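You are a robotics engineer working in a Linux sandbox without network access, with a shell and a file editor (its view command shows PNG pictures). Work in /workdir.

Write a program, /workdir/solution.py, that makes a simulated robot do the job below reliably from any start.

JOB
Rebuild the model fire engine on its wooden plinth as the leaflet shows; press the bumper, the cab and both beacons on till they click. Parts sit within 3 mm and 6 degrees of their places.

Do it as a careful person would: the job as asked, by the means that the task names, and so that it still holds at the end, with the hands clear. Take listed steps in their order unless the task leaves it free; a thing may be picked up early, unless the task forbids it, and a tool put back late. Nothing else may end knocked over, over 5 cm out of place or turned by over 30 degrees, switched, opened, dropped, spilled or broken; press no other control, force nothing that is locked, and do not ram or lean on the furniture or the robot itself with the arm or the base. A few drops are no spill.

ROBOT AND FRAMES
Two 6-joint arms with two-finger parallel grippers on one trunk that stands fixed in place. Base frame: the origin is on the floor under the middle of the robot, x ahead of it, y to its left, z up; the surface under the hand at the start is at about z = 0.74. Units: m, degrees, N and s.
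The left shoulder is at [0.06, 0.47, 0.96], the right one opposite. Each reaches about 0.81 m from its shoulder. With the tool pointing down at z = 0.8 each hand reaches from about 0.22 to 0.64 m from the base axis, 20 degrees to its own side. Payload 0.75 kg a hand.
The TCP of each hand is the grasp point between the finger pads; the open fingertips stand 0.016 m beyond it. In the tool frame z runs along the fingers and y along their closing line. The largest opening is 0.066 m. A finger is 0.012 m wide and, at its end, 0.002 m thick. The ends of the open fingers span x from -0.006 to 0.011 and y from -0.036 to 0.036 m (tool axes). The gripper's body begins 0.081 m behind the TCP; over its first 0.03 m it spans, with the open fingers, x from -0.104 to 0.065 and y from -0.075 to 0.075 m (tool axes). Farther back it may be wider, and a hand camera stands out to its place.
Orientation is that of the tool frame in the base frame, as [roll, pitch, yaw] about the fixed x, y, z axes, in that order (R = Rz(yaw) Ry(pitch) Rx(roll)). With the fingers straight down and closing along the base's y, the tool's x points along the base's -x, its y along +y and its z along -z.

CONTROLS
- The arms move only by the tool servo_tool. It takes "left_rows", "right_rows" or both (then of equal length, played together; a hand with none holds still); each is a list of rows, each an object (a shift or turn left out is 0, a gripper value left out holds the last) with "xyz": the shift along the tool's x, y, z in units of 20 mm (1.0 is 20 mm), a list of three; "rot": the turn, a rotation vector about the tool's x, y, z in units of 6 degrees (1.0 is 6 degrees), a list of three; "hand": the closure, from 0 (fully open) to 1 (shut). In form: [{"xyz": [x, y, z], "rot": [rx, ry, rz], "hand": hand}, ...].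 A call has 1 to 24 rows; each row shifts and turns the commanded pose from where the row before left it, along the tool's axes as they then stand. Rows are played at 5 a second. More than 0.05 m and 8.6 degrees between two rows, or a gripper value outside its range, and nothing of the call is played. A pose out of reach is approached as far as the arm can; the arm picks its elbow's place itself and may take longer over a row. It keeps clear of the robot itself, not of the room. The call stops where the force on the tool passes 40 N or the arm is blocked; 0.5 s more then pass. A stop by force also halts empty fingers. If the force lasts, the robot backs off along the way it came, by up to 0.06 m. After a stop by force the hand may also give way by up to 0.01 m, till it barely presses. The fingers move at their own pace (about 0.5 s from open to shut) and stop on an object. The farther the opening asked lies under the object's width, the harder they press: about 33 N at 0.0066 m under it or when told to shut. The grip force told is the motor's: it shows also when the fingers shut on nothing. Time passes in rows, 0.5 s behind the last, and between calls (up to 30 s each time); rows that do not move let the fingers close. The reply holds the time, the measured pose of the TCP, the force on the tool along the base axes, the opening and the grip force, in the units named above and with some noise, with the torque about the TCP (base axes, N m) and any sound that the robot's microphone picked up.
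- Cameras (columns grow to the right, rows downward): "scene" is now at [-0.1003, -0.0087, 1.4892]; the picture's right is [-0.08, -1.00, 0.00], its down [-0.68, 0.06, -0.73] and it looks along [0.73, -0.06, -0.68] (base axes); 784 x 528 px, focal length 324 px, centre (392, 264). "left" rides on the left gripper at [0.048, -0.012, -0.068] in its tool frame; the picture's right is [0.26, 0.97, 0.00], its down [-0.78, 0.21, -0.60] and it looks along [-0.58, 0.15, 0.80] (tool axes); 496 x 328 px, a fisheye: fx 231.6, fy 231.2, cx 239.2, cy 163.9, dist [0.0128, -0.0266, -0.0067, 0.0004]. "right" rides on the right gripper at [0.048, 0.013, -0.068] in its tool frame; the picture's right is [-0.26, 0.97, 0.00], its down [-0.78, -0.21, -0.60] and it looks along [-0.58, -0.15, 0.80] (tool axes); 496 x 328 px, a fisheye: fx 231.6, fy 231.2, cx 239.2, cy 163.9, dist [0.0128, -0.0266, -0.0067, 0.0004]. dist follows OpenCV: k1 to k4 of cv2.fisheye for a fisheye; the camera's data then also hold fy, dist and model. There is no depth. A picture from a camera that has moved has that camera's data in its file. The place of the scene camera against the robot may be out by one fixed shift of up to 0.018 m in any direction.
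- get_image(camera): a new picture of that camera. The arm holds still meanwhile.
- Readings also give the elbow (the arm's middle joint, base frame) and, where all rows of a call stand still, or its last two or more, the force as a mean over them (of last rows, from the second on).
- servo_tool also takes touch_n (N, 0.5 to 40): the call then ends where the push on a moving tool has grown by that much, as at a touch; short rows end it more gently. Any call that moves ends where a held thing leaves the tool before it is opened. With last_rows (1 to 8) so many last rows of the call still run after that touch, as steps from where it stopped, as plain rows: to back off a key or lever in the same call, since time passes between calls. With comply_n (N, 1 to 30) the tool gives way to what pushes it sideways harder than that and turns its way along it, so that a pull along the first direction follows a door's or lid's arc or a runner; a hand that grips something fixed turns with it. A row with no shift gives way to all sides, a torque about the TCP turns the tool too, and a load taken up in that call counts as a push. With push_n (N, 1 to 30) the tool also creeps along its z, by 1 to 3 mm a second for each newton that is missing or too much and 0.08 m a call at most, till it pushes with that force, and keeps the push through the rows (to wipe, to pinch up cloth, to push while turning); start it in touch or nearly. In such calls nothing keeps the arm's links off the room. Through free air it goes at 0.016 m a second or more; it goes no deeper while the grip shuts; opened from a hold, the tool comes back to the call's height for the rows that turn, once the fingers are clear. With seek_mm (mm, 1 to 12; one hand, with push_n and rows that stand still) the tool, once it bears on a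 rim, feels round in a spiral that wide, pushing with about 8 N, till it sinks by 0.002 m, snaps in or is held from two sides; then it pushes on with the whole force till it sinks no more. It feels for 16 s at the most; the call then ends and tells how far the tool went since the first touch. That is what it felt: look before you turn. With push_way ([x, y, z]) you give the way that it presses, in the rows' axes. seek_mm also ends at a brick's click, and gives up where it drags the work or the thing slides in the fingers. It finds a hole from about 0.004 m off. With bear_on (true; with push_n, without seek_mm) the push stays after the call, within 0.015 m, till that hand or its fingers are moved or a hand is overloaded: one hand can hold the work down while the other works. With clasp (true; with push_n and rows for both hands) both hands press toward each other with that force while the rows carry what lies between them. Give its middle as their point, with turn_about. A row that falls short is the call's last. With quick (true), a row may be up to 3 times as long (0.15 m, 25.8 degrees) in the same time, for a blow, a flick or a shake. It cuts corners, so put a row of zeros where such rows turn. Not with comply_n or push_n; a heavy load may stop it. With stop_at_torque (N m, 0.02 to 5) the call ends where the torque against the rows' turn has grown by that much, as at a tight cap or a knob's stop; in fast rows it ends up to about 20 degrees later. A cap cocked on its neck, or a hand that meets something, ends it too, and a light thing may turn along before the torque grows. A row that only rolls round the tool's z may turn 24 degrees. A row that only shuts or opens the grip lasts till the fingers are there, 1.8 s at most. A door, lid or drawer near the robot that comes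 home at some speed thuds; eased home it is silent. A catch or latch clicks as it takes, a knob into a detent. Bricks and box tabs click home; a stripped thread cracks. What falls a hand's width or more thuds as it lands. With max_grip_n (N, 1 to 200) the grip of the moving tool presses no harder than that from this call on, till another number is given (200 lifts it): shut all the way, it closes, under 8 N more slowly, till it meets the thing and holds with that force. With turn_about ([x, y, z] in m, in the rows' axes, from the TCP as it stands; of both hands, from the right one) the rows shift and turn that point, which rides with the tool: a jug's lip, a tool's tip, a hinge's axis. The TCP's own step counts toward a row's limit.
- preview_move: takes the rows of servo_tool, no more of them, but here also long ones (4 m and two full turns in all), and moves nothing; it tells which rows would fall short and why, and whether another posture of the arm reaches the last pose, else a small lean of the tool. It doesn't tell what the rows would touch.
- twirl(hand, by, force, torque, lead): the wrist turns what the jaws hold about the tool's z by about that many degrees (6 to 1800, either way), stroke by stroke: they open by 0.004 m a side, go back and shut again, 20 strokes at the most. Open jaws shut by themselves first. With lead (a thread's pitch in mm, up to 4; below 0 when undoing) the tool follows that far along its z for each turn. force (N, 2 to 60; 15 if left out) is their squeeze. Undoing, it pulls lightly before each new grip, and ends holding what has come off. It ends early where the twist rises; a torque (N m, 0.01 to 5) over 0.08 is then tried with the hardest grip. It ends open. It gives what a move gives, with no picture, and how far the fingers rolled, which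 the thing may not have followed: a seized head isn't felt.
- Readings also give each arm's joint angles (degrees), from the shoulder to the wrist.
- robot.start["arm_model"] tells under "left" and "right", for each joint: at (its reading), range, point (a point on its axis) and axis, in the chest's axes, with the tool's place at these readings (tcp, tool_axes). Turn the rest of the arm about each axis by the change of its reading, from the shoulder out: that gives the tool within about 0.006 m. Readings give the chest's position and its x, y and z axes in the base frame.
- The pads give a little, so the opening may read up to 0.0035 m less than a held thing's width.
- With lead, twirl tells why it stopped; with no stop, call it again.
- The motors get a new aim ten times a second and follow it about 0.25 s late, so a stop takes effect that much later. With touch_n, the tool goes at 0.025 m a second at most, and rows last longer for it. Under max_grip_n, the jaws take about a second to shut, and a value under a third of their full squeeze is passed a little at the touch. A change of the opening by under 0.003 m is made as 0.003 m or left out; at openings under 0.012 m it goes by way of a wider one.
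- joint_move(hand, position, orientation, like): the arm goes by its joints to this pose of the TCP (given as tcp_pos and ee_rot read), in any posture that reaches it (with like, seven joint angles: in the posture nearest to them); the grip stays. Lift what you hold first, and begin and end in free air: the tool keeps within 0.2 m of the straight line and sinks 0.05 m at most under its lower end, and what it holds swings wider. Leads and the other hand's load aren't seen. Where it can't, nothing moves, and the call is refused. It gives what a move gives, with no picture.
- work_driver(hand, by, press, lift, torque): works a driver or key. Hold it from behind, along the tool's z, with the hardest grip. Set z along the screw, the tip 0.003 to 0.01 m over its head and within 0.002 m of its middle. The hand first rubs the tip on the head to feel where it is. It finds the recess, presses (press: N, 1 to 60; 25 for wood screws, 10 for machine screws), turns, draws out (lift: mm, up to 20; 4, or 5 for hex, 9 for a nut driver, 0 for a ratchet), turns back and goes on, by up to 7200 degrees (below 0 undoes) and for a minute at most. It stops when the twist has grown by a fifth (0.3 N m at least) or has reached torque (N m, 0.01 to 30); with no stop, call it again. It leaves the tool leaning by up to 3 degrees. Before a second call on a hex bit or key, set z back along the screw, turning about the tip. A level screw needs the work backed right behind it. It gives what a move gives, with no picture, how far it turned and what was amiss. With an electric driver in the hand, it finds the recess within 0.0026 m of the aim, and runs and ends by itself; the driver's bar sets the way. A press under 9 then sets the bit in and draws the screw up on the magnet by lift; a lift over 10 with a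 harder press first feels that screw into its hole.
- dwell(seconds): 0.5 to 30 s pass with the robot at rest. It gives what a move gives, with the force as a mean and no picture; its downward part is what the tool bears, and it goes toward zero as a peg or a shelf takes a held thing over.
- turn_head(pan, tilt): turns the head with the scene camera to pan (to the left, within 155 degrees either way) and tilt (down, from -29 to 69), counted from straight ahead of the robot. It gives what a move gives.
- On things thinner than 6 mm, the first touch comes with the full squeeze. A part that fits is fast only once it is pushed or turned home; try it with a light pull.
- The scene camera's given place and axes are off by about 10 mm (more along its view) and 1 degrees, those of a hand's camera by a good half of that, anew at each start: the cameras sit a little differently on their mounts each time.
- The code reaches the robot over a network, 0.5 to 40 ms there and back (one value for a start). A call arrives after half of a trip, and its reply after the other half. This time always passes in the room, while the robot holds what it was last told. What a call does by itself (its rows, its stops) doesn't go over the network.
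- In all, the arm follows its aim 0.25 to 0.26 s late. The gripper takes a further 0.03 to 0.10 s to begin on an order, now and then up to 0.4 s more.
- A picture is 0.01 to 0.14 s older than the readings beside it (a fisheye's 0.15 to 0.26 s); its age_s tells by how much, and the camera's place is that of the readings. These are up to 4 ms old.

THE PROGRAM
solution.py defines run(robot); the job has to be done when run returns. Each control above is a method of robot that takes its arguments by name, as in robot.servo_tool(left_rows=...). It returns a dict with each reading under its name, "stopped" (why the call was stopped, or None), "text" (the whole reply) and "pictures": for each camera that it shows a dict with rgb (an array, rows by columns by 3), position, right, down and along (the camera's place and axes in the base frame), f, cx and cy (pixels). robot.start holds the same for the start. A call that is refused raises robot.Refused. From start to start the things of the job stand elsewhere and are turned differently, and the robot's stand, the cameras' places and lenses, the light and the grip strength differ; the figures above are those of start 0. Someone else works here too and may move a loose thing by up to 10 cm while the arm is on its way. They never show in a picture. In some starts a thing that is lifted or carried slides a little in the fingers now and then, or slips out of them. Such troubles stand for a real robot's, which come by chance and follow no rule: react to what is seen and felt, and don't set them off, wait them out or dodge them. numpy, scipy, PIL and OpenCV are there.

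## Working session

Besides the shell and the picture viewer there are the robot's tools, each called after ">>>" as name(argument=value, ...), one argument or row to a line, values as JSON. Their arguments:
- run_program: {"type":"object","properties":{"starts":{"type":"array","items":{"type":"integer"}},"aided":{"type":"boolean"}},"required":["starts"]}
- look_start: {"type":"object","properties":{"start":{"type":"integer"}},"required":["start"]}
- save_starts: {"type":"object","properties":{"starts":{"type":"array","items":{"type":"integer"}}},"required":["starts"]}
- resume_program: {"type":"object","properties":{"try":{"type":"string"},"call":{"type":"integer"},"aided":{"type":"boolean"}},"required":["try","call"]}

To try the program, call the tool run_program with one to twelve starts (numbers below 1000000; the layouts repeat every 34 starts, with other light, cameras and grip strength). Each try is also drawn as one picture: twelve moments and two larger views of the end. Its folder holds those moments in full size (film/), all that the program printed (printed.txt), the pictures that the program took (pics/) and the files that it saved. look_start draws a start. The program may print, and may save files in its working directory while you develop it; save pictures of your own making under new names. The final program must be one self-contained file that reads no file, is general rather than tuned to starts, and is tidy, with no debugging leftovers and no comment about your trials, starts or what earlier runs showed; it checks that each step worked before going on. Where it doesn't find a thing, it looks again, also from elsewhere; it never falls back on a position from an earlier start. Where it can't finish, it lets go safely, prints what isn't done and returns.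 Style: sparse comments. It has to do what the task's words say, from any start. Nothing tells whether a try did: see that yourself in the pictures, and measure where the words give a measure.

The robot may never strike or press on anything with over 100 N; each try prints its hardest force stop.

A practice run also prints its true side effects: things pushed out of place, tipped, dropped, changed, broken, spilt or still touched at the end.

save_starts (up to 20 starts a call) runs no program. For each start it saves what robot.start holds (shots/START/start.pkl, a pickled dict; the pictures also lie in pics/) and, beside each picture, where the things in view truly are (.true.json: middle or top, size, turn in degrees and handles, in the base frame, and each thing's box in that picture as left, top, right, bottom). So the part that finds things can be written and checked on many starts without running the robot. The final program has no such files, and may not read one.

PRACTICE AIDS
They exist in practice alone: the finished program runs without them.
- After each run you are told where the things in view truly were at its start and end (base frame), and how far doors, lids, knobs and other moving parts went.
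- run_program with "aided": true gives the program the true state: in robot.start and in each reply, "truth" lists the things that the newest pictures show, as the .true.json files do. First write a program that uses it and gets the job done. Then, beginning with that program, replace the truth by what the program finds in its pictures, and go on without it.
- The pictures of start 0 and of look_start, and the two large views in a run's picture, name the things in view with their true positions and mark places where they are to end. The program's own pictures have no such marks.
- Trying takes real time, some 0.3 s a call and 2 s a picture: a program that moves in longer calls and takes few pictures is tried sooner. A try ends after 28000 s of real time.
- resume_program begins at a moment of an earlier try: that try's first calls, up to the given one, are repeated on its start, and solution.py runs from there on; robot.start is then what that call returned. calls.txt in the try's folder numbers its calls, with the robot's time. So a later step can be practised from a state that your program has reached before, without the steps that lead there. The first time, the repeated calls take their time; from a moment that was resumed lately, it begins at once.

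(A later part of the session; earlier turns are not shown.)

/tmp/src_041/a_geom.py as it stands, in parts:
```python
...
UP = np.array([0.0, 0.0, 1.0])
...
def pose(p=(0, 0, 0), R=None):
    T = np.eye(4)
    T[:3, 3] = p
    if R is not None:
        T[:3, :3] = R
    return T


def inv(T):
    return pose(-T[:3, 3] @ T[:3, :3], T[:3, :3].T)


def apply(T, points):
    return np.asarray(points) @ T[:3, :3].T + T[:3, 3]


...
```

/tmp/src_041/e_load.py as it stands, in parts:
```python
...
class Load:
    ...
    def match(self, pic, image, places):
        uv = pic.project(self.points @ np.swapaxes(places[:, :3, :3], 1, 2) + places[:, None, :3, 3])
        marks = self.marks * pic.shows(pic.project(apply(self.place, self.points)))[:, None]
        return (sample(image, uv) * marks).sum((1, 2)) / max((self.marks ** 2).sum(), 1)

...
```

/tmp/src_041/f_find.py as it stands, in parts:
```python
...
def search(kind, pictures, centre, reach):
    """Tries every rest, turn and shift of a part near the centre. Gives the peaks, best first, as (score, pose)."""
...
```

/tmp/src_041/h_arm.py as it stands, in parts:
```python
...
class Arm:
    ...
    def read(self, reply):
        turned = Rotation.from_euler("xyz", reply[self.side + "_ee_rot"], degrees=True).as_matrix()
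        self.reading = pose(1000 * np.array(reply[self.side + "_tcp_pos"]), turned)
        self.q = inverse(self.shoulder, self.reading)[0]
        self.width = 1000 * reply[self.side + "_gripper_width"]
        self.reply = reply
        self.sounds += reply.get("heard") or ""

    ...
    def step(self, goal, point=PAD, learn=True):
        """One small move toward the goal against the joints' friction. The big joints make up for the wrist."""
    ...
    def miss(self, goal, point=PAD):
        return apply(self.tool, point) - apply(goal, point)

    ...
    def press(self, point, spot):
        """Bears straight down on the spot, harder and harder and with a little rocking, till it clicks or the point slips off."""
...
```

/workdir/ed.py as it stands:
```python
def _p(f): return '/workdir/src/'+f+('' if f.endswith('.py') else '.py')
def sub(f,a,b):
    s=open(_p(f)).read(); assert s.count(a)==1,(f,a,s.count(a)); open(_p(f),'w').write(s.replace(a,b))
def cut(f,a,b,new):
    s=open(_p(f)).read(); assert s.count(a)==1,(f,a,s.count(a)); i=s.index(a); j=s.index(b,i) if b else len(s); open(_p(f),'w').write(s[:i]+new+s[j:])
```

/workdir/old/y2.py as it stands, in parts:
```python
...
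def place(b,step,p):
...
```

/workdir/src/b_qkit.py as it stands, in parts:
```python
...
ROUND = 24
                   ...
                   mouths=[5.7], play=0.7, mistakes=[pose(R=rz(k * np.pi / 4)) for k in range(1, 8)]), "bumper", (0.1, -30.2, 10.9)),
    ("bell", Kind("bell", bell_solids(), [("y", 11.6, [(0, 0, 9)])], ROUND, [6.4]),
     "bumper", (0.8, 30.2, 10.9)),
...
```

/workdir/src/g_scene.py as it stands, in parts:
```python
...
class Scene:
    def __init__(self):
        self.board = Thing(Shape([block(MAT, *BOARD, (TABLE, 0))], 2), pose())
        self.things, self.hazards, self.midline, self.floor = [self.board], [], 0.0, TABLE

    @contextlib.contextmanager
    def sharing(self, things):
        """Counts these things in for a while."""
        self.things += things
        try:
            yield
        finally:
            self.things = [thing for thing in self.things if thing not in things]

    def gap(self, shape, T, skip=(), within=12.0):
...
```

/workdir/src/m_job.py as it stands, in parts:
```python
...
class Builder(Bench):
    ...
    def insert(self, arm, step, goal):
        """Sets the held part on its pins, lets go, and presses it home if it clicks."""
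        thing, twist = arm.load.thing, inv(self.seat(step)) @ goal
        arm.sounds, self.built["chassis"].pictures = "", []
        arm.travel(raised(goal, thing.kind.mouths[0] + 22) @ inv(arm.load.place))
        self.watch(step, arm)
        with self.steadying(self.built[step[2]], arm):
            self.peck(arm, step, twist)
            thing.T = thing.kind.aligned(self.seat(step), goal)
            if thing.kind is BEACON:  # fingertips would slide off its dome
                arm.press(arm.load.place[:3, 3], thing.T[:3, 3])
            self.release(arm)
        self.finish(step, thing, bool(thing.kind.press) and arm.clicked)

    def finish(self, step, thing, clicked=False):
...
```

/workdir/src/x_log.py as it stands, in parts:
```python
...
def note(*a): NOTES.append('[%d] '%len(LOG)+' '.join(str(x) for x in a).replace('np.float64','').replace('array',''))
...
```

```bash
cd /workdir && cat > /tmp/e2.py <<'EOF'
from ed import *
sub('m_job','''                arm.press(arm.load.place[:3, 3], thing.T[:3, 3])
''','''                arm.press(arm.load.place[:3, 3], thing.T[:3, 3])
            if self.built[step[2]].kind.tail:
                self.line_up(arm)
''')
sub('m_job','''    @contextlib.contextmanager
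    def steadying''','''    def line_up(self, arm):
        """Draws the held part toward the model's middle line, against the play of all that carries it."""
        chassis, point = self.built["chassis"].T, arm.load.place[:3, 3]
        goal = pose(-chassis[:3, 1] * apply(inv(chassis) @ arm.tool, point)[1]) @ arm.tool
        for _ in range(3):
            note("   LINE UP", arm.miss(goal, point))
            if abs(arm.miss(goal, point) @ chassis[:3, 1]) > 1.3:
                arm.step(goal, point, learn=False)

    @contextlib.contextmanager
    def steadying''')
EOF
./py /tmp/e2.py; sed -n '/PLAN bell/,/PLAN interior/p' runs/042_start202/notes.txt | grep -vE "locate|look " | cut -c1-150 | head -70; grep -E "PLAN|onward|TROUBLE|GONE|STRAY|SALV|>>|found" runs/042_start205/notes.txt | cut -c1-150 | head -50
```

```text
[394] PLAN bell left cost 2.4 width 11.6 opening 32.0 [150.94 290.6    8.35] -> [126.71 161.27  41.89] True [ 0.28  0.26 -0.92]
[398]    likeness 1.48 False
[410]    gripped 12.1 26.2
[412]    held 69 0.10 -0.25 0.04 -0.03 -0.00 -0.01 0.35
[413]    astray 0.37 -0.23 -0.30 -0.10 -0.02 -0.16 [ 0.37 -0.25 -0.3 ]
[416]    follow 0 match 0.34/0.34 share 0.41/0.41
[416]    in hand 70 -0.01 0.00 -0.00 0.00 0.01 0.00 width 12.1 TRUTH [-1.   0.   2.4] yaw -39 tilt 8/0
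[416]    watch chassis 0.01 -0.05 -0.00 0.00 -0.00 0.01 0.47
[416]    watch carrier -0.02 0.08 -0.00 -0.00 -0.00 0.03 0.68
[423]    follow 0 match 0.46/0.46 share 0.40/0.40
[423]    in hand 71 -0.01 -0.00 -0.00 -0.01 0.01 -0.00 width 12.1 TRUTH [-0.8  0.2  2.5] yaw -39 tilt 8/0
[423]    watch chassis -0.02 0.14 -0.00 -0.00 -0.00 0.04 0.50
[423]    watch carrier -0.07 -0.06 0.00 0.00 -0.00 -0.01 0.55
[424]    down 8.4 [ 0.32 -1.67  9.58] [-0.53 -0.04 -0.04] [-3.4, 2.9, 3.0]
[425]    down 8.4 [ 1.1  -0.47  7.97] [ 0.03  0.01 -0.02] [-8.4, 7.1, 1.9]
[426]    down 8.4 [ 0.29 -0.48  7.06] [ 0.12  0.02 -0.28] [18.2, -16.2, -5.2]
[427]    down 6.9 [ 0.28 -0.58  7.26] [-0.06 -0.    0.15] [12.5, -11.9, -5.1]
[428]    down 5.4 [ 0.29 -0.73  7.19] [-0.15 -0.03  0.01] [16.9, -15.3, -5.0]
[429]    down 6.9 [-0.13 -0.4   5.96] [-0.06 -0.    0.05] [16.3, -16.3, -4.5]
[430]    down 5.4 [-1.05  0.49  2.83] [ 0.   0.1 -0.2] [11.7, -11.9, -1.6]
[431]    down 3.9 [-0.95  0.37  2.94] [-0.09  0.08 -0.13] [-10.4, 8.7, 1.9]
[432]    down 2.4 [ 0.53 -0.91  4.64] [-0.3  -0.18 -0.15] [-14.4, 11.8, 3.2]
[433]    down 0.9 [ 1.17 -1.14  4.88] [-0.37 -0.3  -0.19] [-4.1, 1.6, 5.3]
[434]    down -0.6 [ 2.1  -1.18  4.17] [-0.23 -0.46 -0.05] [-15.7, 14.0, 7.4]
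[435]    down -2.1 [ 2.39 -1.2   4.13] [ 0.06 -0.49 -0.14] [-3.2, 0.9, 7.8]
[445]    SITS bell 72 0.01 -0.00 0.84 0.01 -0.01 0.00 lead -0.14 there -0.83
[448]    SITS bell 73 -0.02 0.01 0.74 -0.01 -0.03 -0.00 lead 0.84 there -0.81
[451]    SITS bell 74 0.01 -0.01 0.87 0.02 -0.01 -0.00 lead -0.11 there -0.83
[451]    RESULT bell 74 False TRUTH [ 73.1 -33.1 -50. ] yaw -38 tilt 0/0
[451] TROUBLE bell the bell doesn't sit
[452] CKPT bell
[452] find 0 missing ['bell'] []
[456]    looked at [148. 242.   5.]
[456] find 1 missing [] [('bell', ([200., 128.,   0.]), (1.35), (0.21))]
[461] find 2 missing [] [('bell', ([200., 128.,   0.]), (1.24), (0.42))]
[464] find 3 missing [] [('bell', ([200., 128.,   0.]), (1.19), (0.41))]
[467] find 4 missing [] []
[467]    found bell [200. 128.   0.] 1.19 0.34 TRUTH [-0.6  0.6 -0.1] yaw -12 tilt 0/0
[467]    find took 5 s
[467] PLAN bell left cost 7.3 width 11.6 opening 19.6 [200.18 127.7    0.35] -> [126.49 161.4   41.89] True [ 0.28 -0.41 -0.87]
[470]    likeness 1.38 False
[482]    settle False 3 [2.22 0.6  2.01] -> [-0.08 -0.2  -1.32] [-0.09  0.2   0.16] trim [-0.01 -0.03 -0.36  0.03  0.22 -0.07]
[489]    gripped 11.6 25.6
[491]    held 81 -0.46 0.11 -0.26 0.01 0.05 0.01 0.52
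[492]    astray 1.52 0.12 -0.48 0.15 0.49 -0.37 [ 1.45  0.11 -0.52]
[497]    follow 7 match 0.58/0.58 share 0.66/0.63
[497]    in hand 82 -0.21 -0.01 -0.17 -0.01 -0.30 -0.00 width 11.4 TRUTH [-0.3 -0.2 -0.7] yaw -148 tilt 0/1
[497]    watch chassis 0.08 0.08 -0.00 -0.00 -0.00 -0.02 0.46
[497]    watch carrier -0.01 -0.06 0.00 0.00 -0.00 -0.02 0.33
[502]    follow 0 match 0.56/0.56 share 0.67/0.67
[502]    in hand 83 0.01 0.00 0.00 0.00 -0.01 0.00 width 11.4 TRUTH [-0.5  0.2  0.2] yaw -148 tilt 0/0
[502]    watch chassis 0.10 0.09 -0.00 -0.00 -0.00 0.00 0.46
[502]    watch carrier -0.01 -0.04 0.00 0.00 -0.00 -0.01 0.29
[503]    down 8.4 [ 1.17 -0.89  9.83] [-0.46 -0.23  0.12] [-9.3, 9.3, 3.1]
[504]    down 8.4 [ 1.04 -0.13  7.66] [-0.24 -0.07  0.07] [3.5, -2.3, 3.4]
[505]    down 8.4 [-0.11 -0.44  7.89] [-0.07 -0.01  0.27] [0.8, 0.3, -1.6]
[506]    down 8.4 [-0.22 -0.74  7.99] [0.01 0.01 0.12] [-2.0, 1.3, -2.4]
[507]    down 8.4 [-0.11 -0.74  8.1 ] [0.01 0.01 0.11] [-2.0, 1.1, -1.7]
[508]    down 8.4 [ 0.1  -0.98  8.22] [-0.07 -0.02  0.07] [1.6, -3.1, 0.3]
[509]    down 8.4 [-0.32 -0.19  8.17] [ 0.27  0.06 -0.04] [6.0, -5.9, -4.8]
[510]    down 8.4 [0.38 0.54 6.94] [0.24 0.16 0.16] [-12.4, 11.6, 3.5]
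[511]    down 8.4 [ 1.96 -0.47 10.92] [ 0.12 -0.07  0.35] [-0.9, 1.5, -4.3]
[512]    down 8.4 [-0.55  0.6   6.13] [ 0.22  0.25 -0.03] [15.2, -16.2, -6.0]
[513]    down 8.4 [-0.12 -0.48  7.81] [-0.09  0.07  0.07] [12.2, -12.2, -6.0]
[514]    down 6.9 [ 0.83 -0.38  8.54] [-0.07 -0.03  0.06] [-1.8, 0.3, 2.8]
[515]    down 5.4 [-0.63  0.39  5.8 ] [-0.27  0.05  0.18] [2.3, -3.0, 3.8]
[516]    down 3.9 [-0.38 -0.03  2.83] [0.05 0.22 0.07] [-12.7, 12.6, 2.1]
[517]    down 2.4 [-0.78  0.1   1.85] [-0.04  0.19 -0.17] [15.3, -15.4, -5.3]
[518]    down 0.9 [-0.59  0.02  1.85] [-0.12  0.18  0.08] [-11.7, 10.9, 3.0]
[519]    down -0.6 [ 0.1  -0.22  0.77] [0.34 0.11 0.23] [-12.8, 13.5, 3.6]
[78]    found chassis [72.  0. 36.] 1.44 0.82 
[140]    found cover [-18. 308.  13.] 1.76 0.10 TRUTH [ 0.2 -1.   0.3] yaw 0 tilt 0/0
[140]    found siren [159. 240.   9.] 1.17 0.72 TRUTH [-0.1 -0.5  0.8] yaw 1 tilt 0/0
[140]    found panel [218. 313.   2.] 1.00 0.06 TRUTH [-1.2 -0.7 -0.6] yaw 0 tilt 0/0
[140] PLAN bumper left cost 6.2 width 22.6 opening 38.6 [134.71 332.74   8.68] -> [ 72.33 164.43  31.04] True [ 0.39  0.32 -0.87]
[145]    STRAY [144.23 318.3    5.  ] 87 40
[145] TROUBLE bumper things have been moved
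[151] PLAN bumper left cost 7.8 width 22.6 opening 38.6 [134.66 332.69   8.68] -> [ 72.33 164.43  31.04] True [ 0.29  0.24 -0.92]
[243]    >> servo_tool None ['heard: snap']
[246] PLAN headlight panel left cost 13.7 width 8.4 opening 32.0 [218.24 312.88   1.88] -> [-119.88  119.78    0.05] False [ 0.6  -0.1  -0.79]
[300]    found panel [-120.  118.   10.] 1.28 0.48 TRUTH [ 1.3 -0.3 -0.6] yaw -1 tilt 0/0
[300] PLAN headlight panel left cost 4.0 width 8.4 opening 32.0 [-120.09  118.24    9.88] -> [ 72.27 158.22  41.91] True [ 0.43  0.26 -0.87]
[365] PLAN siren left cost 11.1 width 11.6 opening 32.0 [158.62 240.28   9.47] -> [-119.96  120.25    0.05] False [ 0.61  0.05 -0.79]
[427]    found siren [-121.  120.    9.] 1.09 0.63 TRUTH [ 0.8 -0.9  0.8] yaw -1 tilt 0/0
[427] PLAN siren left cost 3.6 width 15.0 opening 32.0 [-120.51  119.83    9.47] -> [ 41.76 164.2   41.84] True [ 0.38 -0.07 -0.92]
[494] PLAN bell left cost 7.8 width 11.6 opening 32.0 [ 65.39 269.59   8.36] -> [102.14 163.29  41.95] True [ 0.51  0.33 -0.79]
[498] TROUBLE bell the bell isn't where it was
[514]    found bell [135. 333.   8.] 1.57 0.62 TRUTH [-0.7 -0.8 -0.1] yaw 7 tilt 0/0
[514] PLAN bell left cost 7.9 width 11.6 opening 32.0 [134.59 333.43   8.35] -> [102.14 163.29  41.95] True [ 0.32 -0.52 -0.79]
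[612] PLAN interior left cost 14.5 width 43.2 opening 59.2 [112.46 412.9   16.8 ] -> [-120.2   80.     0. ] False [ 0.11 -0.08 -0.99]
[660] PLAN interior left cost 9.7 width 42.6 opening 58.6 [-120.64   76.17   16.8 ] -> [ 72.92 121.51  36.03] True [-0.   -0.5  -0.87]
[754] PLAN cab left cost 9.9 width 57.4 opening 66.0 [-95.55 413.06  30.2 ] -> [ 71.81 113.38  36.06] True [ 0.64  0.31 -0.71]
[781]    >> servo_tool stopped in row 6 (left hand): the held thing left the tool; the commanded pose is now the measured one []
[782] TROUBLE cab the cab slipped out
[794]    found cab [-111.  403.   30.] 1.52 0.29 TRUTH [ 0.7 -0.4  0. ] yaw 1 tilt 0/0
[794] PLAN cab left cost 9.9 width 57.4 opening 66.0 [-111.26  403.42   30.21] -> [ 71.81 113.38  36.06] True [ 0.6   0.37 -0.71]
[916]    >> servo_tool None ['heard: snap']
[920] PLAN left beacon left cost 4.0 width 11.4 opening 32.0 [-145.8   294.62    6.95] -> [ 55.6  123.17  89.74] True [-0.44  0.23 -0.87]
[974]    >> servo_tool None ['heard: snap']
[984] PLAN right beacon left cost 5.5 width 11.4 opening 32.0 [-121.77  245.67    6.95] -> [ 87.68 123.27  89.75] True [ 0.09  0.6  -0.79]
[1034]    >> servo_tool None ['heard: snap']
[1044] PLAN engine cover left cost 15.2 width 32.0 opening 48.0 [-18.16 307.68  12.98] -> [-120.     80.      0.05] False [ 0.11 -0.07 -0.99]
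[1098]    found cover [-120.   80.   13.] 1.74 0.14 TRUTH [ 0.7 -0.6  0.3] yaw 0 tilt 0/0
[1098] PLAN engine cover right cost 11.1 width 32.0 opening 48.0 [-120.15   79.6    12.99] -> [72.   58.03 50.59] True [-0.11  0.6  -0.79]
[1168] PLAN cradle right cost 9.6 width 11.8 opening 32.0 [ -79.47 -292.8    19.01] -> [72.   26.22 64.03] True [ 0.64 -0.3  -0.71]
[1237] PLAN ladder right cost 15.5 width 15.0 opening 32.0 [  70.34 -359.84    7.  ] -> [-100. -340.    0.] False [ 0.  0. -1.]
[1275] PLAN ladder right cost 11.7 width 15.0 opening 32.0 [ -99.09 -339.35    7.  ] -> [ 99.74 -39.38  64.09] True [ 0.55  0.45 -0.71]
[1330] PLAN locker right cost 5.0 width 15.8 opening 32.0 [ 158.75 -304.67    6.94] -> [ 43.89 -39.43  64.01] True [ 0.48  0.14 -0.87]
[1395] PLAN turret right cost 1.3 width 21.2 opening 37.2 [ -76.48 -205.29   16.6 ] -> [  72.58 -129.48   64.1 ] True [-0.23 -0.12 -0.97]
[1466] PLAN main boom right cost 7.0 width 15.8 opening 32.0 [-31.26 135.18  10.53] -> [ 71.82 -44.18  89.67] True [ 0.14  0.59 -0.79]
[1558] PLAN basket boom right cost 6.9 width 13.8 opening 32.0 [-139.79  -99.14    5.93] -> [ 72.1  -60.9  104.27] True [-0.   -0.61 -0.79]
[1615] PLAN basket right cost 2.5 width 36.0 opening 52.0 [ -47.19 -428.27   13.01] -> [  72.29 -161.85  107.13] True [-0.2  -0.32 -0.92]
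```

```bash
cd /workdir && cat > /tmp/held.py <<'EOF'
import glob,re,collections,numpy as np
S=collections.defaultdict(list)
for f in sorted(glob.glob('runs/0[34]*/notes.txt')):
    if '/030' in f or '/033' in f or '/034' in f or '/038' in f or '/041' in f: continue
    cur=None
    for l in open(f):
        m=re.search(r'PLAN (.*) (left|right) cost.* (True|False) ',l)
        if m: cur=dict(kind=m[1].split()[-1] if 'beacon' in m[1] else m[1],final=m[3]=='True',run=f[5:-10],t=l.split(']')[0][1:],hand=[],sh=[]); S[cur['kind']].append(cur)
        if cur is None: continue
        m=re.search(r'held \d+ .* (\S+)$',l)
        if m: cur['held']=float(m[1])
        m=re.search(r'follow \d+ match (\S+)/\S+ share (\S+)/',l)
        if m: cur['sh'].append((float(m[1]),float(m[2])))
        m=re.search(r'in hand .*TRUTH \[(.*)\] yaw (\S+) tilt (\d+)/',l)
        if m: cur['hand'].append((np.array(m[1].split(),float),int(m[3])))
        if 'TROUBLE' in l: cur['trouble']=l.split('TROUBLE')[1].strip(); cur=None
for k,v in S.items():
    v=[c for c in v if c['final'] and 'held' in c and c['hand']]
    if not v: continue
    h=np.array([c['held'] for c in v]); print(k,len(v),'held pct',np.percentile(h,[0,5,25,50]).round(2),'troubles',[(c['run'][:3]+c['run'][9:],c['held'],c['trouble'][-18:]) for c in v if 'trouble' in c])
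for c in sorted([c for c in S['bell'] if c['final'] and 'held' in c and c['hand']],key=lambda c:c['held'])[:12]: print(c['run'],c['t'],c['held'],c['sh'][:2],c['hand'][-1],c.get('trouble'))
EOF
./py /tmp/held.py
```

```text
bumper 43 held pct [0.46 0.55 0.62 0.67] troubles []
headlight panel 43 held pct [0.46 0.5  0.62 0.69] troubles [('035152', 0.63, ' gets at the siren')]
siren 41 held pct [0.18 0.2  0.3  0.48] troubles []
bell 43 held pct [0.18 0.21 0.35 0.46] troubles [('035137', 0.45, 'e bell slipped out'), ('040155', 0.22, "sn't find its pins"), ('042202', 0.35, "e bell doesn't sit")]
interior 40 held pct [0.47 0.53 0.58 0.6 ] troubles []
cab 40 held pct [0.53 0.59 0.69 0.74] troubles []
beacon 80 held pct [0.01 0.07 0.41 0.6 ] troubles []
engine cover 40 held pct [0.5  0.63 0.8  0.86] troubles []
cradle 40 held pct [0.41 0.42 0.64 0.74] troubles []
ladder 40 held pct [0.43 0.62 0.69 0.73] troubles []
locker 42 held pct [0.46 0.48 0.68 0.75] troubles [('037174', 0.46, "sn't find its pins"), ('037174', 0.48, "sn't find its pins")]
turret 40 held pct [0.58 0.63 0.68 0.71] troubles []
main boom 40 held pct [0.63 0.65 0.73 0.76] troubles []
basket boom 40 held pct [0.64 0.66 0.69 0.76] troubles []
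basket 40 held pct [0.58 0.59 0.64 0.66] troubles []
035_start136 385 0.18 [(0.46, 0.24), (0.47, 0.34)] (array([-0.4, -0.1,  3.2]), 6) None
036_start138 424 0.18 [(0.6, 0.21), (0.5, 0.23)] (array([-3.3, -1.3,  1.7]), 8) None
039_start151 377 0.21 [(0.68, 0.21), (0.55, 0.25)] (array([-0.3, -0.1,  2.2]), 9) None
040_start155 533 0.22 [(0.31, 0.17), (0.41, 0.26)] (array([ 2.1,  0.3, -1.1]), 1) bell the bell doesn't find its pins
042_start205 514 0.23 [(0.46, 0.32), (0.53, 0.39)] (array([-0.6,  0.2,  2.1]), 3) None
039_start183 378 0.24 [(0.66, 0.3), (0.58, 0.24)] (array([-0.5,  0.1,  2.3]), 11) None
039_start184 364 0.25 [(0.47, 0.29), (0.55, 0.33)] (array([-0.8,  0.8,  2.1]), 11) None
035_start159 359 0.29 [(0.61, 0.37), (0.57, 0.47)] (array([-0.5, -0.9,  1. ]), 5) None
035_start137 572 0.3 [(0.4, 0.62), (0.4, 0.64)] (array([-0.5, -0.2, -0.6]), 8) None
037_start141 547 0.32 [(0.42, 0.32), (0.3, 0.44)] (array([1. , 0.1, 1.7]), 5) None
031_start129 424 0.35 [(0.56, 0.44), (0.48, 0.38)] (array([-1. ,  0.5,  1.1]), 5) None
042_start202 394 0.35 [(0.34, 0.41), (0.46, 0.4)] (array([-0.8,  0.2,  2.5]), 8) bell the bell doesn't sit
```

```bash
cd /workdir && cat > /tmp/bell.py <<'EOF'
import glob,re,numpy as np
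rows=[]
for f in sorted(glob.glob('runs/0[34]*/notes.txt')):
    if any('/'+x in f for x in('030','033','034','038','041')): continue
    txt=open(f).read()
    for blk in re.split(r'(?=\[\d+\] PLAN )',txt):
        m=re.match(r'\[\d+\] PLAN bell (left|right) cost.* True \[(.*)\]',blk)
        if not m: continue
        g=re.search(r'gripped (\S+)',blk); h=re.search(r'held (\d+) (.*) (\S+)\n',blk); a=re.search(r'astray .*\[(.*)\]',blk)
        ih=re.findall(r'in hand .*width (\S+) TRUTH \[(.*)\] yaw (\S+) tilt (\d+)/',blk)
        lo=re.findall(r'locate .*TRUTH \[(.*)\] yaw',blk)
        if not(g and h and ih): continue
        rows.append((float(g[1]),'%s lean %2.0f grip %s->%s pic %s share %s astray [%s] loc [%s] truth [%s] tilt %s downs %d %s'%(f[5:8]+f[14:17],np.degrees(np.arccos(-float(m[2].split()[2]))),g[1],ih[0][0],h[1],h[3],a[1],lo[-1] if lo else '',ih[0][1],ih[0][3],blk.count(' down '),'TROUBLE' in blk or '')))
for _,r in sorted(rows): print(r)
EOF
./py /tmp/bell.py
```

```text
040162 lean 14 grip 9.1->9.1 pic 57 share 0.63 astray [-0.02 -0.06  0.94] loc [-0.6 -0.8 -0.1] truth [ 0.6 -0.5 -0.6] tilt 1 downs 8 
040157 lean 14 grip 9.2->9.2 pic 60 share 0.68 astray [-2.12  0.21  2.02] loc [-0.9 -0.2 -0.1] truth [-0.2 -0.2  0.2] tilt 0 downs 14 
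039182 lean 14 grip 9.299999999999999->9.3 pic 56 share 0.64 astray [0.38 0.03 0.74] loc [-0.6 -0.8 -0.1] truth [ 0.1  0.3 -0.3] tilt 2 downs 8 
040155 lean 14 grip 9.4->9.4 pic 103 share 0.22 astray [ 0.72 -0.01  1.6 ] loc [-1.3 -2.3 -0.1] truth [ 1.8  0.8 -0.3] tilt 4 downs 292 True
042203 lean 14 grip 9.4->9.4 pic 73 share 0.54 astray [0.74 0.19 2.46] loc [-0.2 -0.4 -0.2] truth [-0.5  0.1  0.1] tilt 3 downs 22 
032135 lean 14 grip 9.700000000000001->9.7 pic 67 share 0.73 astray [0.02 0.06 1.4 ] loc [-0.2 -0.4 -0.1] truth [-1.  -0.4 -0.1] tilt 1 downs 9 
040153 lean 14 grip 9.700000000000001->9.7 pic 58 share 0.79 astray [-0.2   0.    1.21] loc [-0.9 -0.3 -0.1] truth [-0.3  0.1 -1.9] tilt 1 downs 16 
039181 lean 23 grip 10.1->9.7 pic 67 share 0.53 astray [-1.32 -0.2   1.01] loc [-0.4 -0.9 -0.2] truth [-0.2 -0.3 -0.7] tilt 6 downs 60 
032142 lean 14 grip 10.9->10.9 pic 67 share 0.36 astray [0.09 0.06 0.83] loc [-0.7 -0.7 -0.1] truth [-0.9  0.4  0.6] tilt 8 downs 15 
035137 lean 38 grip 11.0->11.0 pic 96 share 0.30 astray [0.49 0.06 0.25] loc [ 1.1  0.3 -0. ] truth [-1.   0.3 -0.9] tilt 10 downs 55 
035159 lean 30 grip 11.0->11.0 pic 58 share 0.29 astray [-0.99  0.04  0.98] loc [-0.6 -0.1 -0.1] truth [-0.2  0.1  1.7] tilt 5 downs 16 
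040156 lean 14 grip 11.1->11.1 pic 58 share 0.52 astray [0.72 0.   0.63] loc [-0.7 -0.7 -0.1] truth [-0.5 -0.1 -0.1] tilt 1 downs 22 
040160 lean 14 grip 11.1->11.1 pic 60 share 0.60 astray [-0.95  0.33  0.85] loc [-0.2 -0.7 -0.1] truth [-0.5  0.2  1.1] tilt 2 downs 13 
031129 lean 14 grip 11.2->11.2 pic 76 share 0.35 astray [-0.31  0.05 -0.54] loc [-0.7 -0.3 -0.2] truth [-1.3  0.6  1.2] tilt 6 downs 20 
031130 lean 45 grip 11.2->11.2 pic 116 share 0.71 astray [-0.44 -0.23 -0.38] loc [ 0.6  1.3 -0.2] truth [-0.   0.3  2. ] tilt 1 downs 7 
031131 lean 14 grip 11.2->11.2 pic 75 share 0.78 astray [-0.79  0.05 -0.12] loc [-0.3 -0.7 -0.1] truth [-0.9 -0.4 -0.2] tilt 0 downs 10 
032144 lean 14 grip 11.2->11.2 pic 60 share 0.38 astray [0.28 0.15 1.17] loc [-0.1 -0.5 -0.2] truth [-0.3 -0.2  1.9] tilt 10 downs 14 
035158 lean 14 grip 11.2->11.2 pic 63 share 0.58 astray [0.18 0.03 1.09] loc [-0.6 -0.7 -0.1] truth [-0.1 -0.2  0.3] tilt 1 downs 19 
036138 lean 14 grip 11.2->11.2 pic 75 share 0.18 astray [ 0.53 -0.04  0.91] loc [-0.4 -0.7 -0.1] truth [-2.1 -1.8  1.1] tilt 9 downs 35 
037173 lean 14 grip 11.2->11.2 pic 85 share 0.42 astray [0.65 0.05 0.66] loc [-0.9 -0.1 -0.2] truth [-1.4 -0.6  2.3] tilt 4 downs 14 
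039179 lean 38 grip 11.2->11.2 pic 59 share 0.59 astray [-0.89 -0.29  0.33] loc [-0.9 -0.1 -0.1] truth [-0.1  0.   0.9] tilt 3 downs 13 
040155 lean 14 grip 11.2->9.5 pic 124 share 0.67 astray [0.68 0.03 0.02] loc [ 1.5 -0.1 -0.1] truth [-0.9 -0.3 -4.8] tilt 2 downs 40 
031132 lean 14 grip 11.299999999999999->11.3 pic 60 share 0.67 astray [-0.11  0.19  0.56] loc [-0.8 -0.8 -0.1] truth [-0.4 -0.6  0.7] tilt 0 downs 17 
037174 lean 30 grip 11.299999999999999->11.3 pic 98 share 0.38 astray [ 1.05  0.12 -0.67] loc [-0.2 -0.8 -0.1] truth [-0.7 -0.3  0.1] tilt 3 downs 11 
042200 lean 14 grip 11.299999999999999->11.3 pic 59 share 0.43 astray [ 0.4   0.15 -0.49] loc [-0.7 -0.7 -0.1] truth [ 0.4 -0.4  1.3] tilt 4 downs 33 
037141 lean  0 grip 11.5->11.5 pic 90 share 0.32 astray [1.23 0.01 0.18] loc [ 0.9 -0.1 -0.1] truth [0.5 0.1 1.6] tilt 5 downs 9 
037143 lean 14 grip 11.5->11.5 pic 82 share 0.59 astray [-0.17 -0.08  0.24] loc [ 0.2 -0.1 -0.1] truth [-0.1 -1.2  1.9] tilt 6 downs 17 
042202 lean 30 grip 11.6->11.4 pic 81 share 0.52 astray [ 1.45  0.11 -0.52] loc [-0.8  0.6 -0.1] truth [-0.3 -0.2 -0.7] tilt 0 downs 18 
042205 lean 38 grip 11.6->11.6 pic 86 share 0.23 astray [ 0.9   0.05 -1.18] loc [-0.7 -0.9 -0.1] truth [0.  0.3 2.2] tilt 3 downs 37 
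031133 lean 23 grip 11.700000000000001->11.7 pic 59 share 0.54 astray [ 0.02  0.11 -1.05] loc [-1.1 -0.8 -0.1] truth [-0.6  0.1 -0.1] tilt 2 downs 23 
032154 lean 14 grip 11.9->11.9 pic 56 share 0.66 astray [-0.37 -0.19 -1.08] loc [-0.6 -0.2 -0.1] truth [-0.4  0.3  0.7] tilt 5 downs 36 
039151 lean 14 grip 11.9->11.9 pic 68 share 0.21 astray [ 0.4  -0.07  0.22] loc [-0.4 -0.4 -0.2] truth [-0.7  0.3  2.3] tilt 10 downs 10 
039183 lean 14 grip 11.9->11.9 pic 66 share 0.24 astray [-0.16 -0.05  0.4 ] loc [-0.9 -0.2 -0.1] truth [-0.5  0.5  2.8] tilt 11 downs 16 
032146 lean 14 grip 12.0->12.0 pic 86 share 0.40 astray [0.79 0.01 0.08] loc [ 0.  -0.5 -0.2] truth [-0.7 -0.2  1.7] tilt 5 downs 12 
032161 lean 38 grip 12.0->12.0 pic 60 share 0.43 astray [-0.46  0.43  0.17] loc [ 1.  -0.  -0.1] truth [-0.  -0.5  1.9] tilt 6 downs 10 
037186 lean 14 grip 12.0->12.0 pic 82 share 0.67 astray [-0.36 -0.19 -2.31] loc [-0.3 -0.9 -0.1] truth [-0.2 -0.   1.5] tilt 3 downs 14 
039184 lean 14 grip 12.0->12.0 pic 64 share 0.25 astray [1.4  0.34 0.3 ] loc [ 0.2 -1.2  0. ] truth [-0.4  0.9  2.2] tilt 11 downs 26 
042204 lean 14 grip 12.0->12.0 pic 63 share 0.46 astray [ 0.2   0.17 -0.62] loc [-0.5 -0.3 -0.1] truth [-0.4  0.1  1.5] tilt 6 downs 30 
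035136 lean 14 grip 12.1->12.1 pic 71 share 0.18 astray [0.48 0.01 0.1 ] loc [-0.5 -0.3 -0.1] truth [-1.1  0.2  2.5] tilt 6 downs 21 
035139 lean 14 grip 12.1->12.1 pic 102 share 0.50 astray [-2.31 -0.46  0.9 ] loc [-1.1 -0.2 -0.2] truth [-2.2  0.5  1.9] tilt 9 downs 11 
042202 lean 23 grip 12.1->12.1 pic 69 share 0.35 astray [ 0.37 -0.25 -0.3 ] loc [-1.  -0.6 -0.1] truth [-1.   0.   2.4] tilt 8 downs 12 True
031134 lean 23 grip 12.200000000000001->11.7 pic 70 share 0.36 astray [ 0.28  0.11 -0.52] loc [-0.9 -0.6 -0.1] truth [-0.2  0.2  0.9] tilt 4 downs 11 
035137 lean 38 grip 12.200000000000001->11.8 pic 84 share 0.45 astray [-0.65 -0.02  0.45] loc [-0.1 -0.4 -0.1] truth [-1.4 -0.4  2.3] tilt 7 downs 0 True
```

```bash
cd /workdir && cat > /tmp/e3.py <<'EOF'
from ed import *
sub('b_qkit','[("y", 11.6, [(0, 0, 9)])], ROUND, [6.4])','[("y", 10.6, [(0, 0, 11)])], ROUND, [6.4])')
EOF
./py /tmp/e3.py; ./mk.sh x_log && ./py -c "import solution"; cat src/i_plan.py
```

```text
# Choosing hands, grasps and places to regrip

DETOUR = 5.0


class Plan:
    """One transfer: the part is taken at 'spin' of its pose and set down at 'goal', its seat or a spot on the mat."""

    def __init__(self, cost, arm, grasp, width, opening, spin=np.eye(4), goal=None, final=False):
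        self.cost, self.arm, self.grasp, self.width, self.opening = cost, arm, grasp, width, opening
        self.spin, self.goal, self.final = spin, goal, final


def backed(tool, by):
    """The tool drawn up and off what lies between its fingers."""
    return pose(tool[:3, 3] + by * unit(UP - tool[2, 1] * tool[:3, 1]), tool[:3, :3])


def hold_strains(arm, tools):
    steep = (tools[..., 2, 2] < -0.5) & (np.abs(tools[..., 2, 1]) < 0.5)
    strains = np.full(steep.shape, np.inf)
    if steep.any():
        tools = tools[steep]
        glance = np.arccos(0.58 * tools[:, 2, 0] - 0.81 * tools[:, 2, 2]) / DEG
        strains[steep] = ((arm.strain(tools) + arm.strain(tools + pose(UP * 35) - np.eye(4))) / 2
                          + (np.maximum(glance - 50, 0) / 20) ** 2)
    return strains


def crowding(scene, thing, T, grasp, opening, least):
    """A cost for how near the hand comes to other things on its way down to this grasp."""
    tool, gap = T @ grasp, np.inf
    for dz in (0, 10, 24, 50):
        hand = backed(tool, dz)
        gap = min(gap, scene.hand_gap(hand, opening, [thing], 5) - min(dz / 10, 2))
        if gap < least or dz < 20 and min(gap_between(BODY, hand, thing.shape, T, 8) - 4, *(
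                gap_between(FINGER, F, thing.shape, T, 8) for F in finger_poses(hand, opening))) < min(least, 0.8):
            return np.inf
    return 0.3 * max(3 - gap, 0) ** 2


def best_opening(scene, thing, T, grasp, width, margin=None):
    """The cost of the room that the hand has at this grasp, and how wide to open. Setting down needs only a margin."""
    found = (np.inf, OPEN)
    if scene.gap(BODY, T @ grasp, [thing], 5) < 4 + min(margin or 0, 0):
        return found
    for penalty, opening, least in [(0, width + 5, margin)] if margin else [
            (0, max(width + 16, 32), 1.2), (0.7, width + 8, 1.0), (2, width + 5, 0.4)]:
        if penalty < found[0] and opening < OPEN + 8:
            opening = min(opening, OPEN)
            found = min(found, (penalty + crowding(scene, thing, T, grasp, opening, least), opening))
    return found


def cheapest(costs, check, effort):
    """The index with the least cost once check(index) has added its (cost, opening), that cost and that opening."""
    costs, openings = costs.copy(), {}
    while len(openings) < effort and costs.min() < np.inf:
        index = np.unravel_index(costs.argmin(), costs.shape)
        if index in openings:
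            return index, costs[index], openings[index]
        extra, openings[index] = check(*index)
        costs[index] += extra
    return None


def free_spots(scene, thing, count):
    """Places on the mat with room around them, well apart."""
    spots = np.array([(x, y, 5) for x in range(-120, 121, 20) for y in range(-380, 381, 20)], float)
    room = (BOARD + 25 - np.abs(spots[:, :2])).min(1)
    for other in scene.things[1:]:
        if other is not thing:
            room = np.minimum(room, other.shape.distance(apply(inv(other.T), spots), 80))
    chosen = []
    for k in range(count):
        chosen.append(spots[(room - k % 2 * 0.4 * np.abs(spots[:, 1] - scene.midline)).argmax()])
        room = np.where(np.linalg.norm(spots - chosen[-1], axis=1) < 200 / count ** 0.5, -1e3, room)
    return chosen


def lay(shape, up, spots, fold=1):
    """Poses on the mat, at each spot and turned all ways, in which this direction of the shape points up."""
    height = shape.middle @ up - (shape.corners @ up).min()
    poses = [pose([*spot[:2], height], rz(yaw) @ tilt_to(up)) @ pose(-shape.middle)
             for spot in spots for yaw in np.arange(0, 360 / fold, 20) * DEG]
    return [T for T in poses if (np.abs(apply(T, shape.corners)[:, :2]) < BOARD - 5).all()]


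def reachable_seat(arms, scene, thing, seat):
    """The seat, tipped toward the robot if no hand can hold the part there upright."""
    kind = thing.kind
    for tip in (0, 4, 8, 12):
        T = nudge(seat, np.array([0, 0, 0.2 * tip, 0, -tip * DEG, 0]))
        costs = np.array([hold_strains(arm, (T @ kind.spins)[:, None] @ kind.grasps) for arm in arms])
        if cheapest(costs, lambda a, s, g: best_opening(scene, thing, T @ kind.spins[s], kind.grasps[g], kind.widths[g], 0.2), 300):
            return T
    return None


def unwanted(arms, grasps, T, shunned):
    """A cost for grasps that are like those that have failed on this part."""
    costs = np.zeros((len(arms), len(grasps)))
    for arm, tool in shunned:
        costs[arms.index(arm)] += 3.0 * (np.abs(T @ grasps - tool)[:, :3, :3].max((1, 2)) < 0.3)
    return costs


@functools.cache
def turning_grasps(kind, up):
    """Grasps on a toppled part, their widths, and the cost of the best way to turn it over without meeting the mat."""
    grasps, widths, poor = kind.slanted(np.array(up))
    costs = np.full(len(grasps), np.inf)
    for _, held, cost in kind.turnings(np.array(up))[1:]:
        axes, heights = held @ grasps[:, :3, :3], grasps[:, :3, 3] @ held - (kind.shape.corners @ held).min()
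        axes[:, 1] = -np.abs(axes[:, 1])
        gaps = heights + np.minimum((axes @ FINGER.corners.T).min(1) + axes[:, 1] * (widths + 5) / 2, (axes @ BODY.corners.T).min(1) - 4)
        costs = np.where(gaps > -0.5, np.minimum(costs, cost + 2 * (1 + axes[:, 2]) + 0.3 * np.maximum(4 - gaps, 0) ** 2), costs)
    return grasps, widths, poor + costs


def plan_fetch(arms, scene, thing, shunned=()):
    """A hold by which a toppled part can be turned over, else a slanted one that brings it nearer; or None."""
    up = upper_side(thing.T)
    for phase in range(-1 if up[2] < 1 else 0, 12):
        grasps, widths, costs = turning_grasps(thing.kind, tuple(up)) if phase < 0 else thing.kind.slanted(up, phase)
        costs = costs + unwanted(arms, grasps, thing.T, shunned) + [hold_strains(arm, thing.T @ grasps) for arm in arms]
        if found := cheapest(costs, lambda a, g: best_opening(scene, thing, thing.T, grasps[g], widths[g]), 12000):
            (a, g), cost, opening = found
            return Plan(cost, arms[a], grasps[g], widths[g], opening)
    return None


def plan_laying(arms, scene, holder):
    """Where to lay the held part so that it comes to lie better than it did, or at least no worse; or None."""
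    load, grasp = holder.load, inv(holder.load.place)
    kind, spots = load.thing.kind, free_spots(scene, load.thing, 12)
    ways = [(up, T, cost) for up, held, cost in kind.turnings(upper_side(load.origin)) for T in lay(kind.shape, held, spots)]
    ups, poses, costs = (np.array(column) for column in zip(*ways))

    def check(i):
        gap = scene.hand_gap(poses[i] @ grasp, load.width + 5, [load.thing], 4)
        if gap < -1.5 or scene.gap(kind.shape, raised(poses[i], 4), [load.thing, scene.board]) < 10:
            return np.inf, OPEN
        onward = 0
        if ups[i, 2] < 1:
            grasps, _, turning = turning_grasps(kind, tuple(ups[i]))
            T = pose(poses[i, :3, 3], tilt_to(poses[i, :3, :3] @ ups[i]) @ poses[i, :3, :3])
            onward = min(*((turning + hold_strains(arm, T @ grasps)).min() for arm in arms), 50) / 2
        return 0.3 * (4 - gap) ** 2 + onward, OPEN

    found = cheapest(costs + holder.strain(poses @ grasp, 0.3) + holder.strain(poses @ grasp + pose(UP * 35) - np.eye(4), 0), check, 9000)
    return found and Plan(found[1], holder, grasp, load.width, OPEN, goal=poses[found[0]])


def touches(spot):
    """Tool poses from all round whose closed fingertips touch this spot, and the point of the tool that does."""
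    ways = [rz(toward) @ ry(np.pi - lean) @ rz(spin) for toward in np.arange(-80, 81, 20) * DEG
            for lean in np.arange(0, 50, 6) * DEG for spin in np.arange(0, 360, 15) * DEG]
    tips = np.array([(3.9 - np.clip(50 * R[2, 0], -5, 5), -np.clip(50 * R[2, 1], -1.5, 1.5), 16) for R in ways])
    return np.array([pose(spot, R) @ pose(-tip) for R, tip in zip(ways, tips)]), tips


def touch_strains(arm, tools):
    return arm.strain(tools, 2) + arm.strain(tools + pose(UP * 25) - np.eye(4), 2)


def plan_transfer(arms, scene, thing, seat, shunned=(), holder=None, direct=True, spots=6):
    """The first transfer of the easiest way to bring an upright part to its seat, or None.

    Every hold starts with its strain as its cost, and is checked for room only when the best way uses it.
    """
    kind, openings = thing.kind, {}
    if upper_side(holder.load.origin if holder else thing.T)[2] < 1:
        return None
    stops = [thing.T, seat] + lay(thing.shape, UP, free_spots(scene, thing, spots), len(kind.spins))
    grasps, widths, ranks = kind.grasps, kind.widths, kind.ranks
    if holder:
        grasps, widths, ranks = np.r_[grasps, [inv(holder.load.place)]], np.r_[widths, holder.load.width], np.r_[ranks, 0]
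    costs = np.array([[hold_strains(arm, (T @ kind.spins)[:, None] @ grasps) for arm in arms] for T in stops])
    costs[1] += 0.5 * costs[1] + 0.5 * ranks
    costs[0] += 0.3 * ranks + np.stack([unwanted(arms, grasps, thing.T @ spin, shunned) for spin in kind.spins], 1)
    costs[2:] *= 0.6
    if holder:
        hold = (0, arms.index(holder), 0, len(grasps) - 1)
        costs[0], costs[hold], openings[hold] = np.inf, 0, OPEN
    best = costs.min(2)
    while len(openings) < 900:
        first, second = ((best[end] + best[1:]).reshape(len(stops) - 1, -1) for end in (0, 1))
        total = first.min(1) + np.r_[0 if direct else np.inf, second[1:].min(1) + DETOUR]
        k = int(total.argmin())
        if total[k] == np.inf:
            break
        (a, g), (b, h) = (divmod(int(leg[k].argmin()), len(grasps)) for leg in (first, second))
        holds = [(0, a, g), (k + 1, a, g)] + [(1, b, h), (k + 1, b, h)] * bool(k)
        holds = [(stop, i, int(costs[stop, i, :, j].argmin()), j) for stop, i, j in holds]
        unchecked = sorted(hold for hold in holds if hold not in openings)
        if not unchecked:
            return Plan(total[k], arms[a], grasps[g], widths[g], openings[holds[0]],
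                        kind.spins[holds[0][2]], stops[k + 1] @ kind.spins[holds[1][2]], k == 0)
        stop, _, spin, g = hold = unchecked[0]
        T = stops[stop] @ kind.spins[spin]
        if stop > 1 and scene.gap(thing.shape, T, [thing, scene.board], 8) < 7:
            costs[stop] = np.inf
        else:
            margins = (-3, -0.5) if holder and g == len(grasps) - 1 else (None, 0.2)
            extra, openings[hold] = best_opening(scene, thing, T, grasps[g], widths[g], margins[stop == 1])
            costs[hold] += extra
        best[stop] = costs[stop].min(1)
    return plan_transfer(arms, scene, thing, seat, shunned, holder, direct, 24) if spots < 24 and best[0].min() < np.inf else None
```

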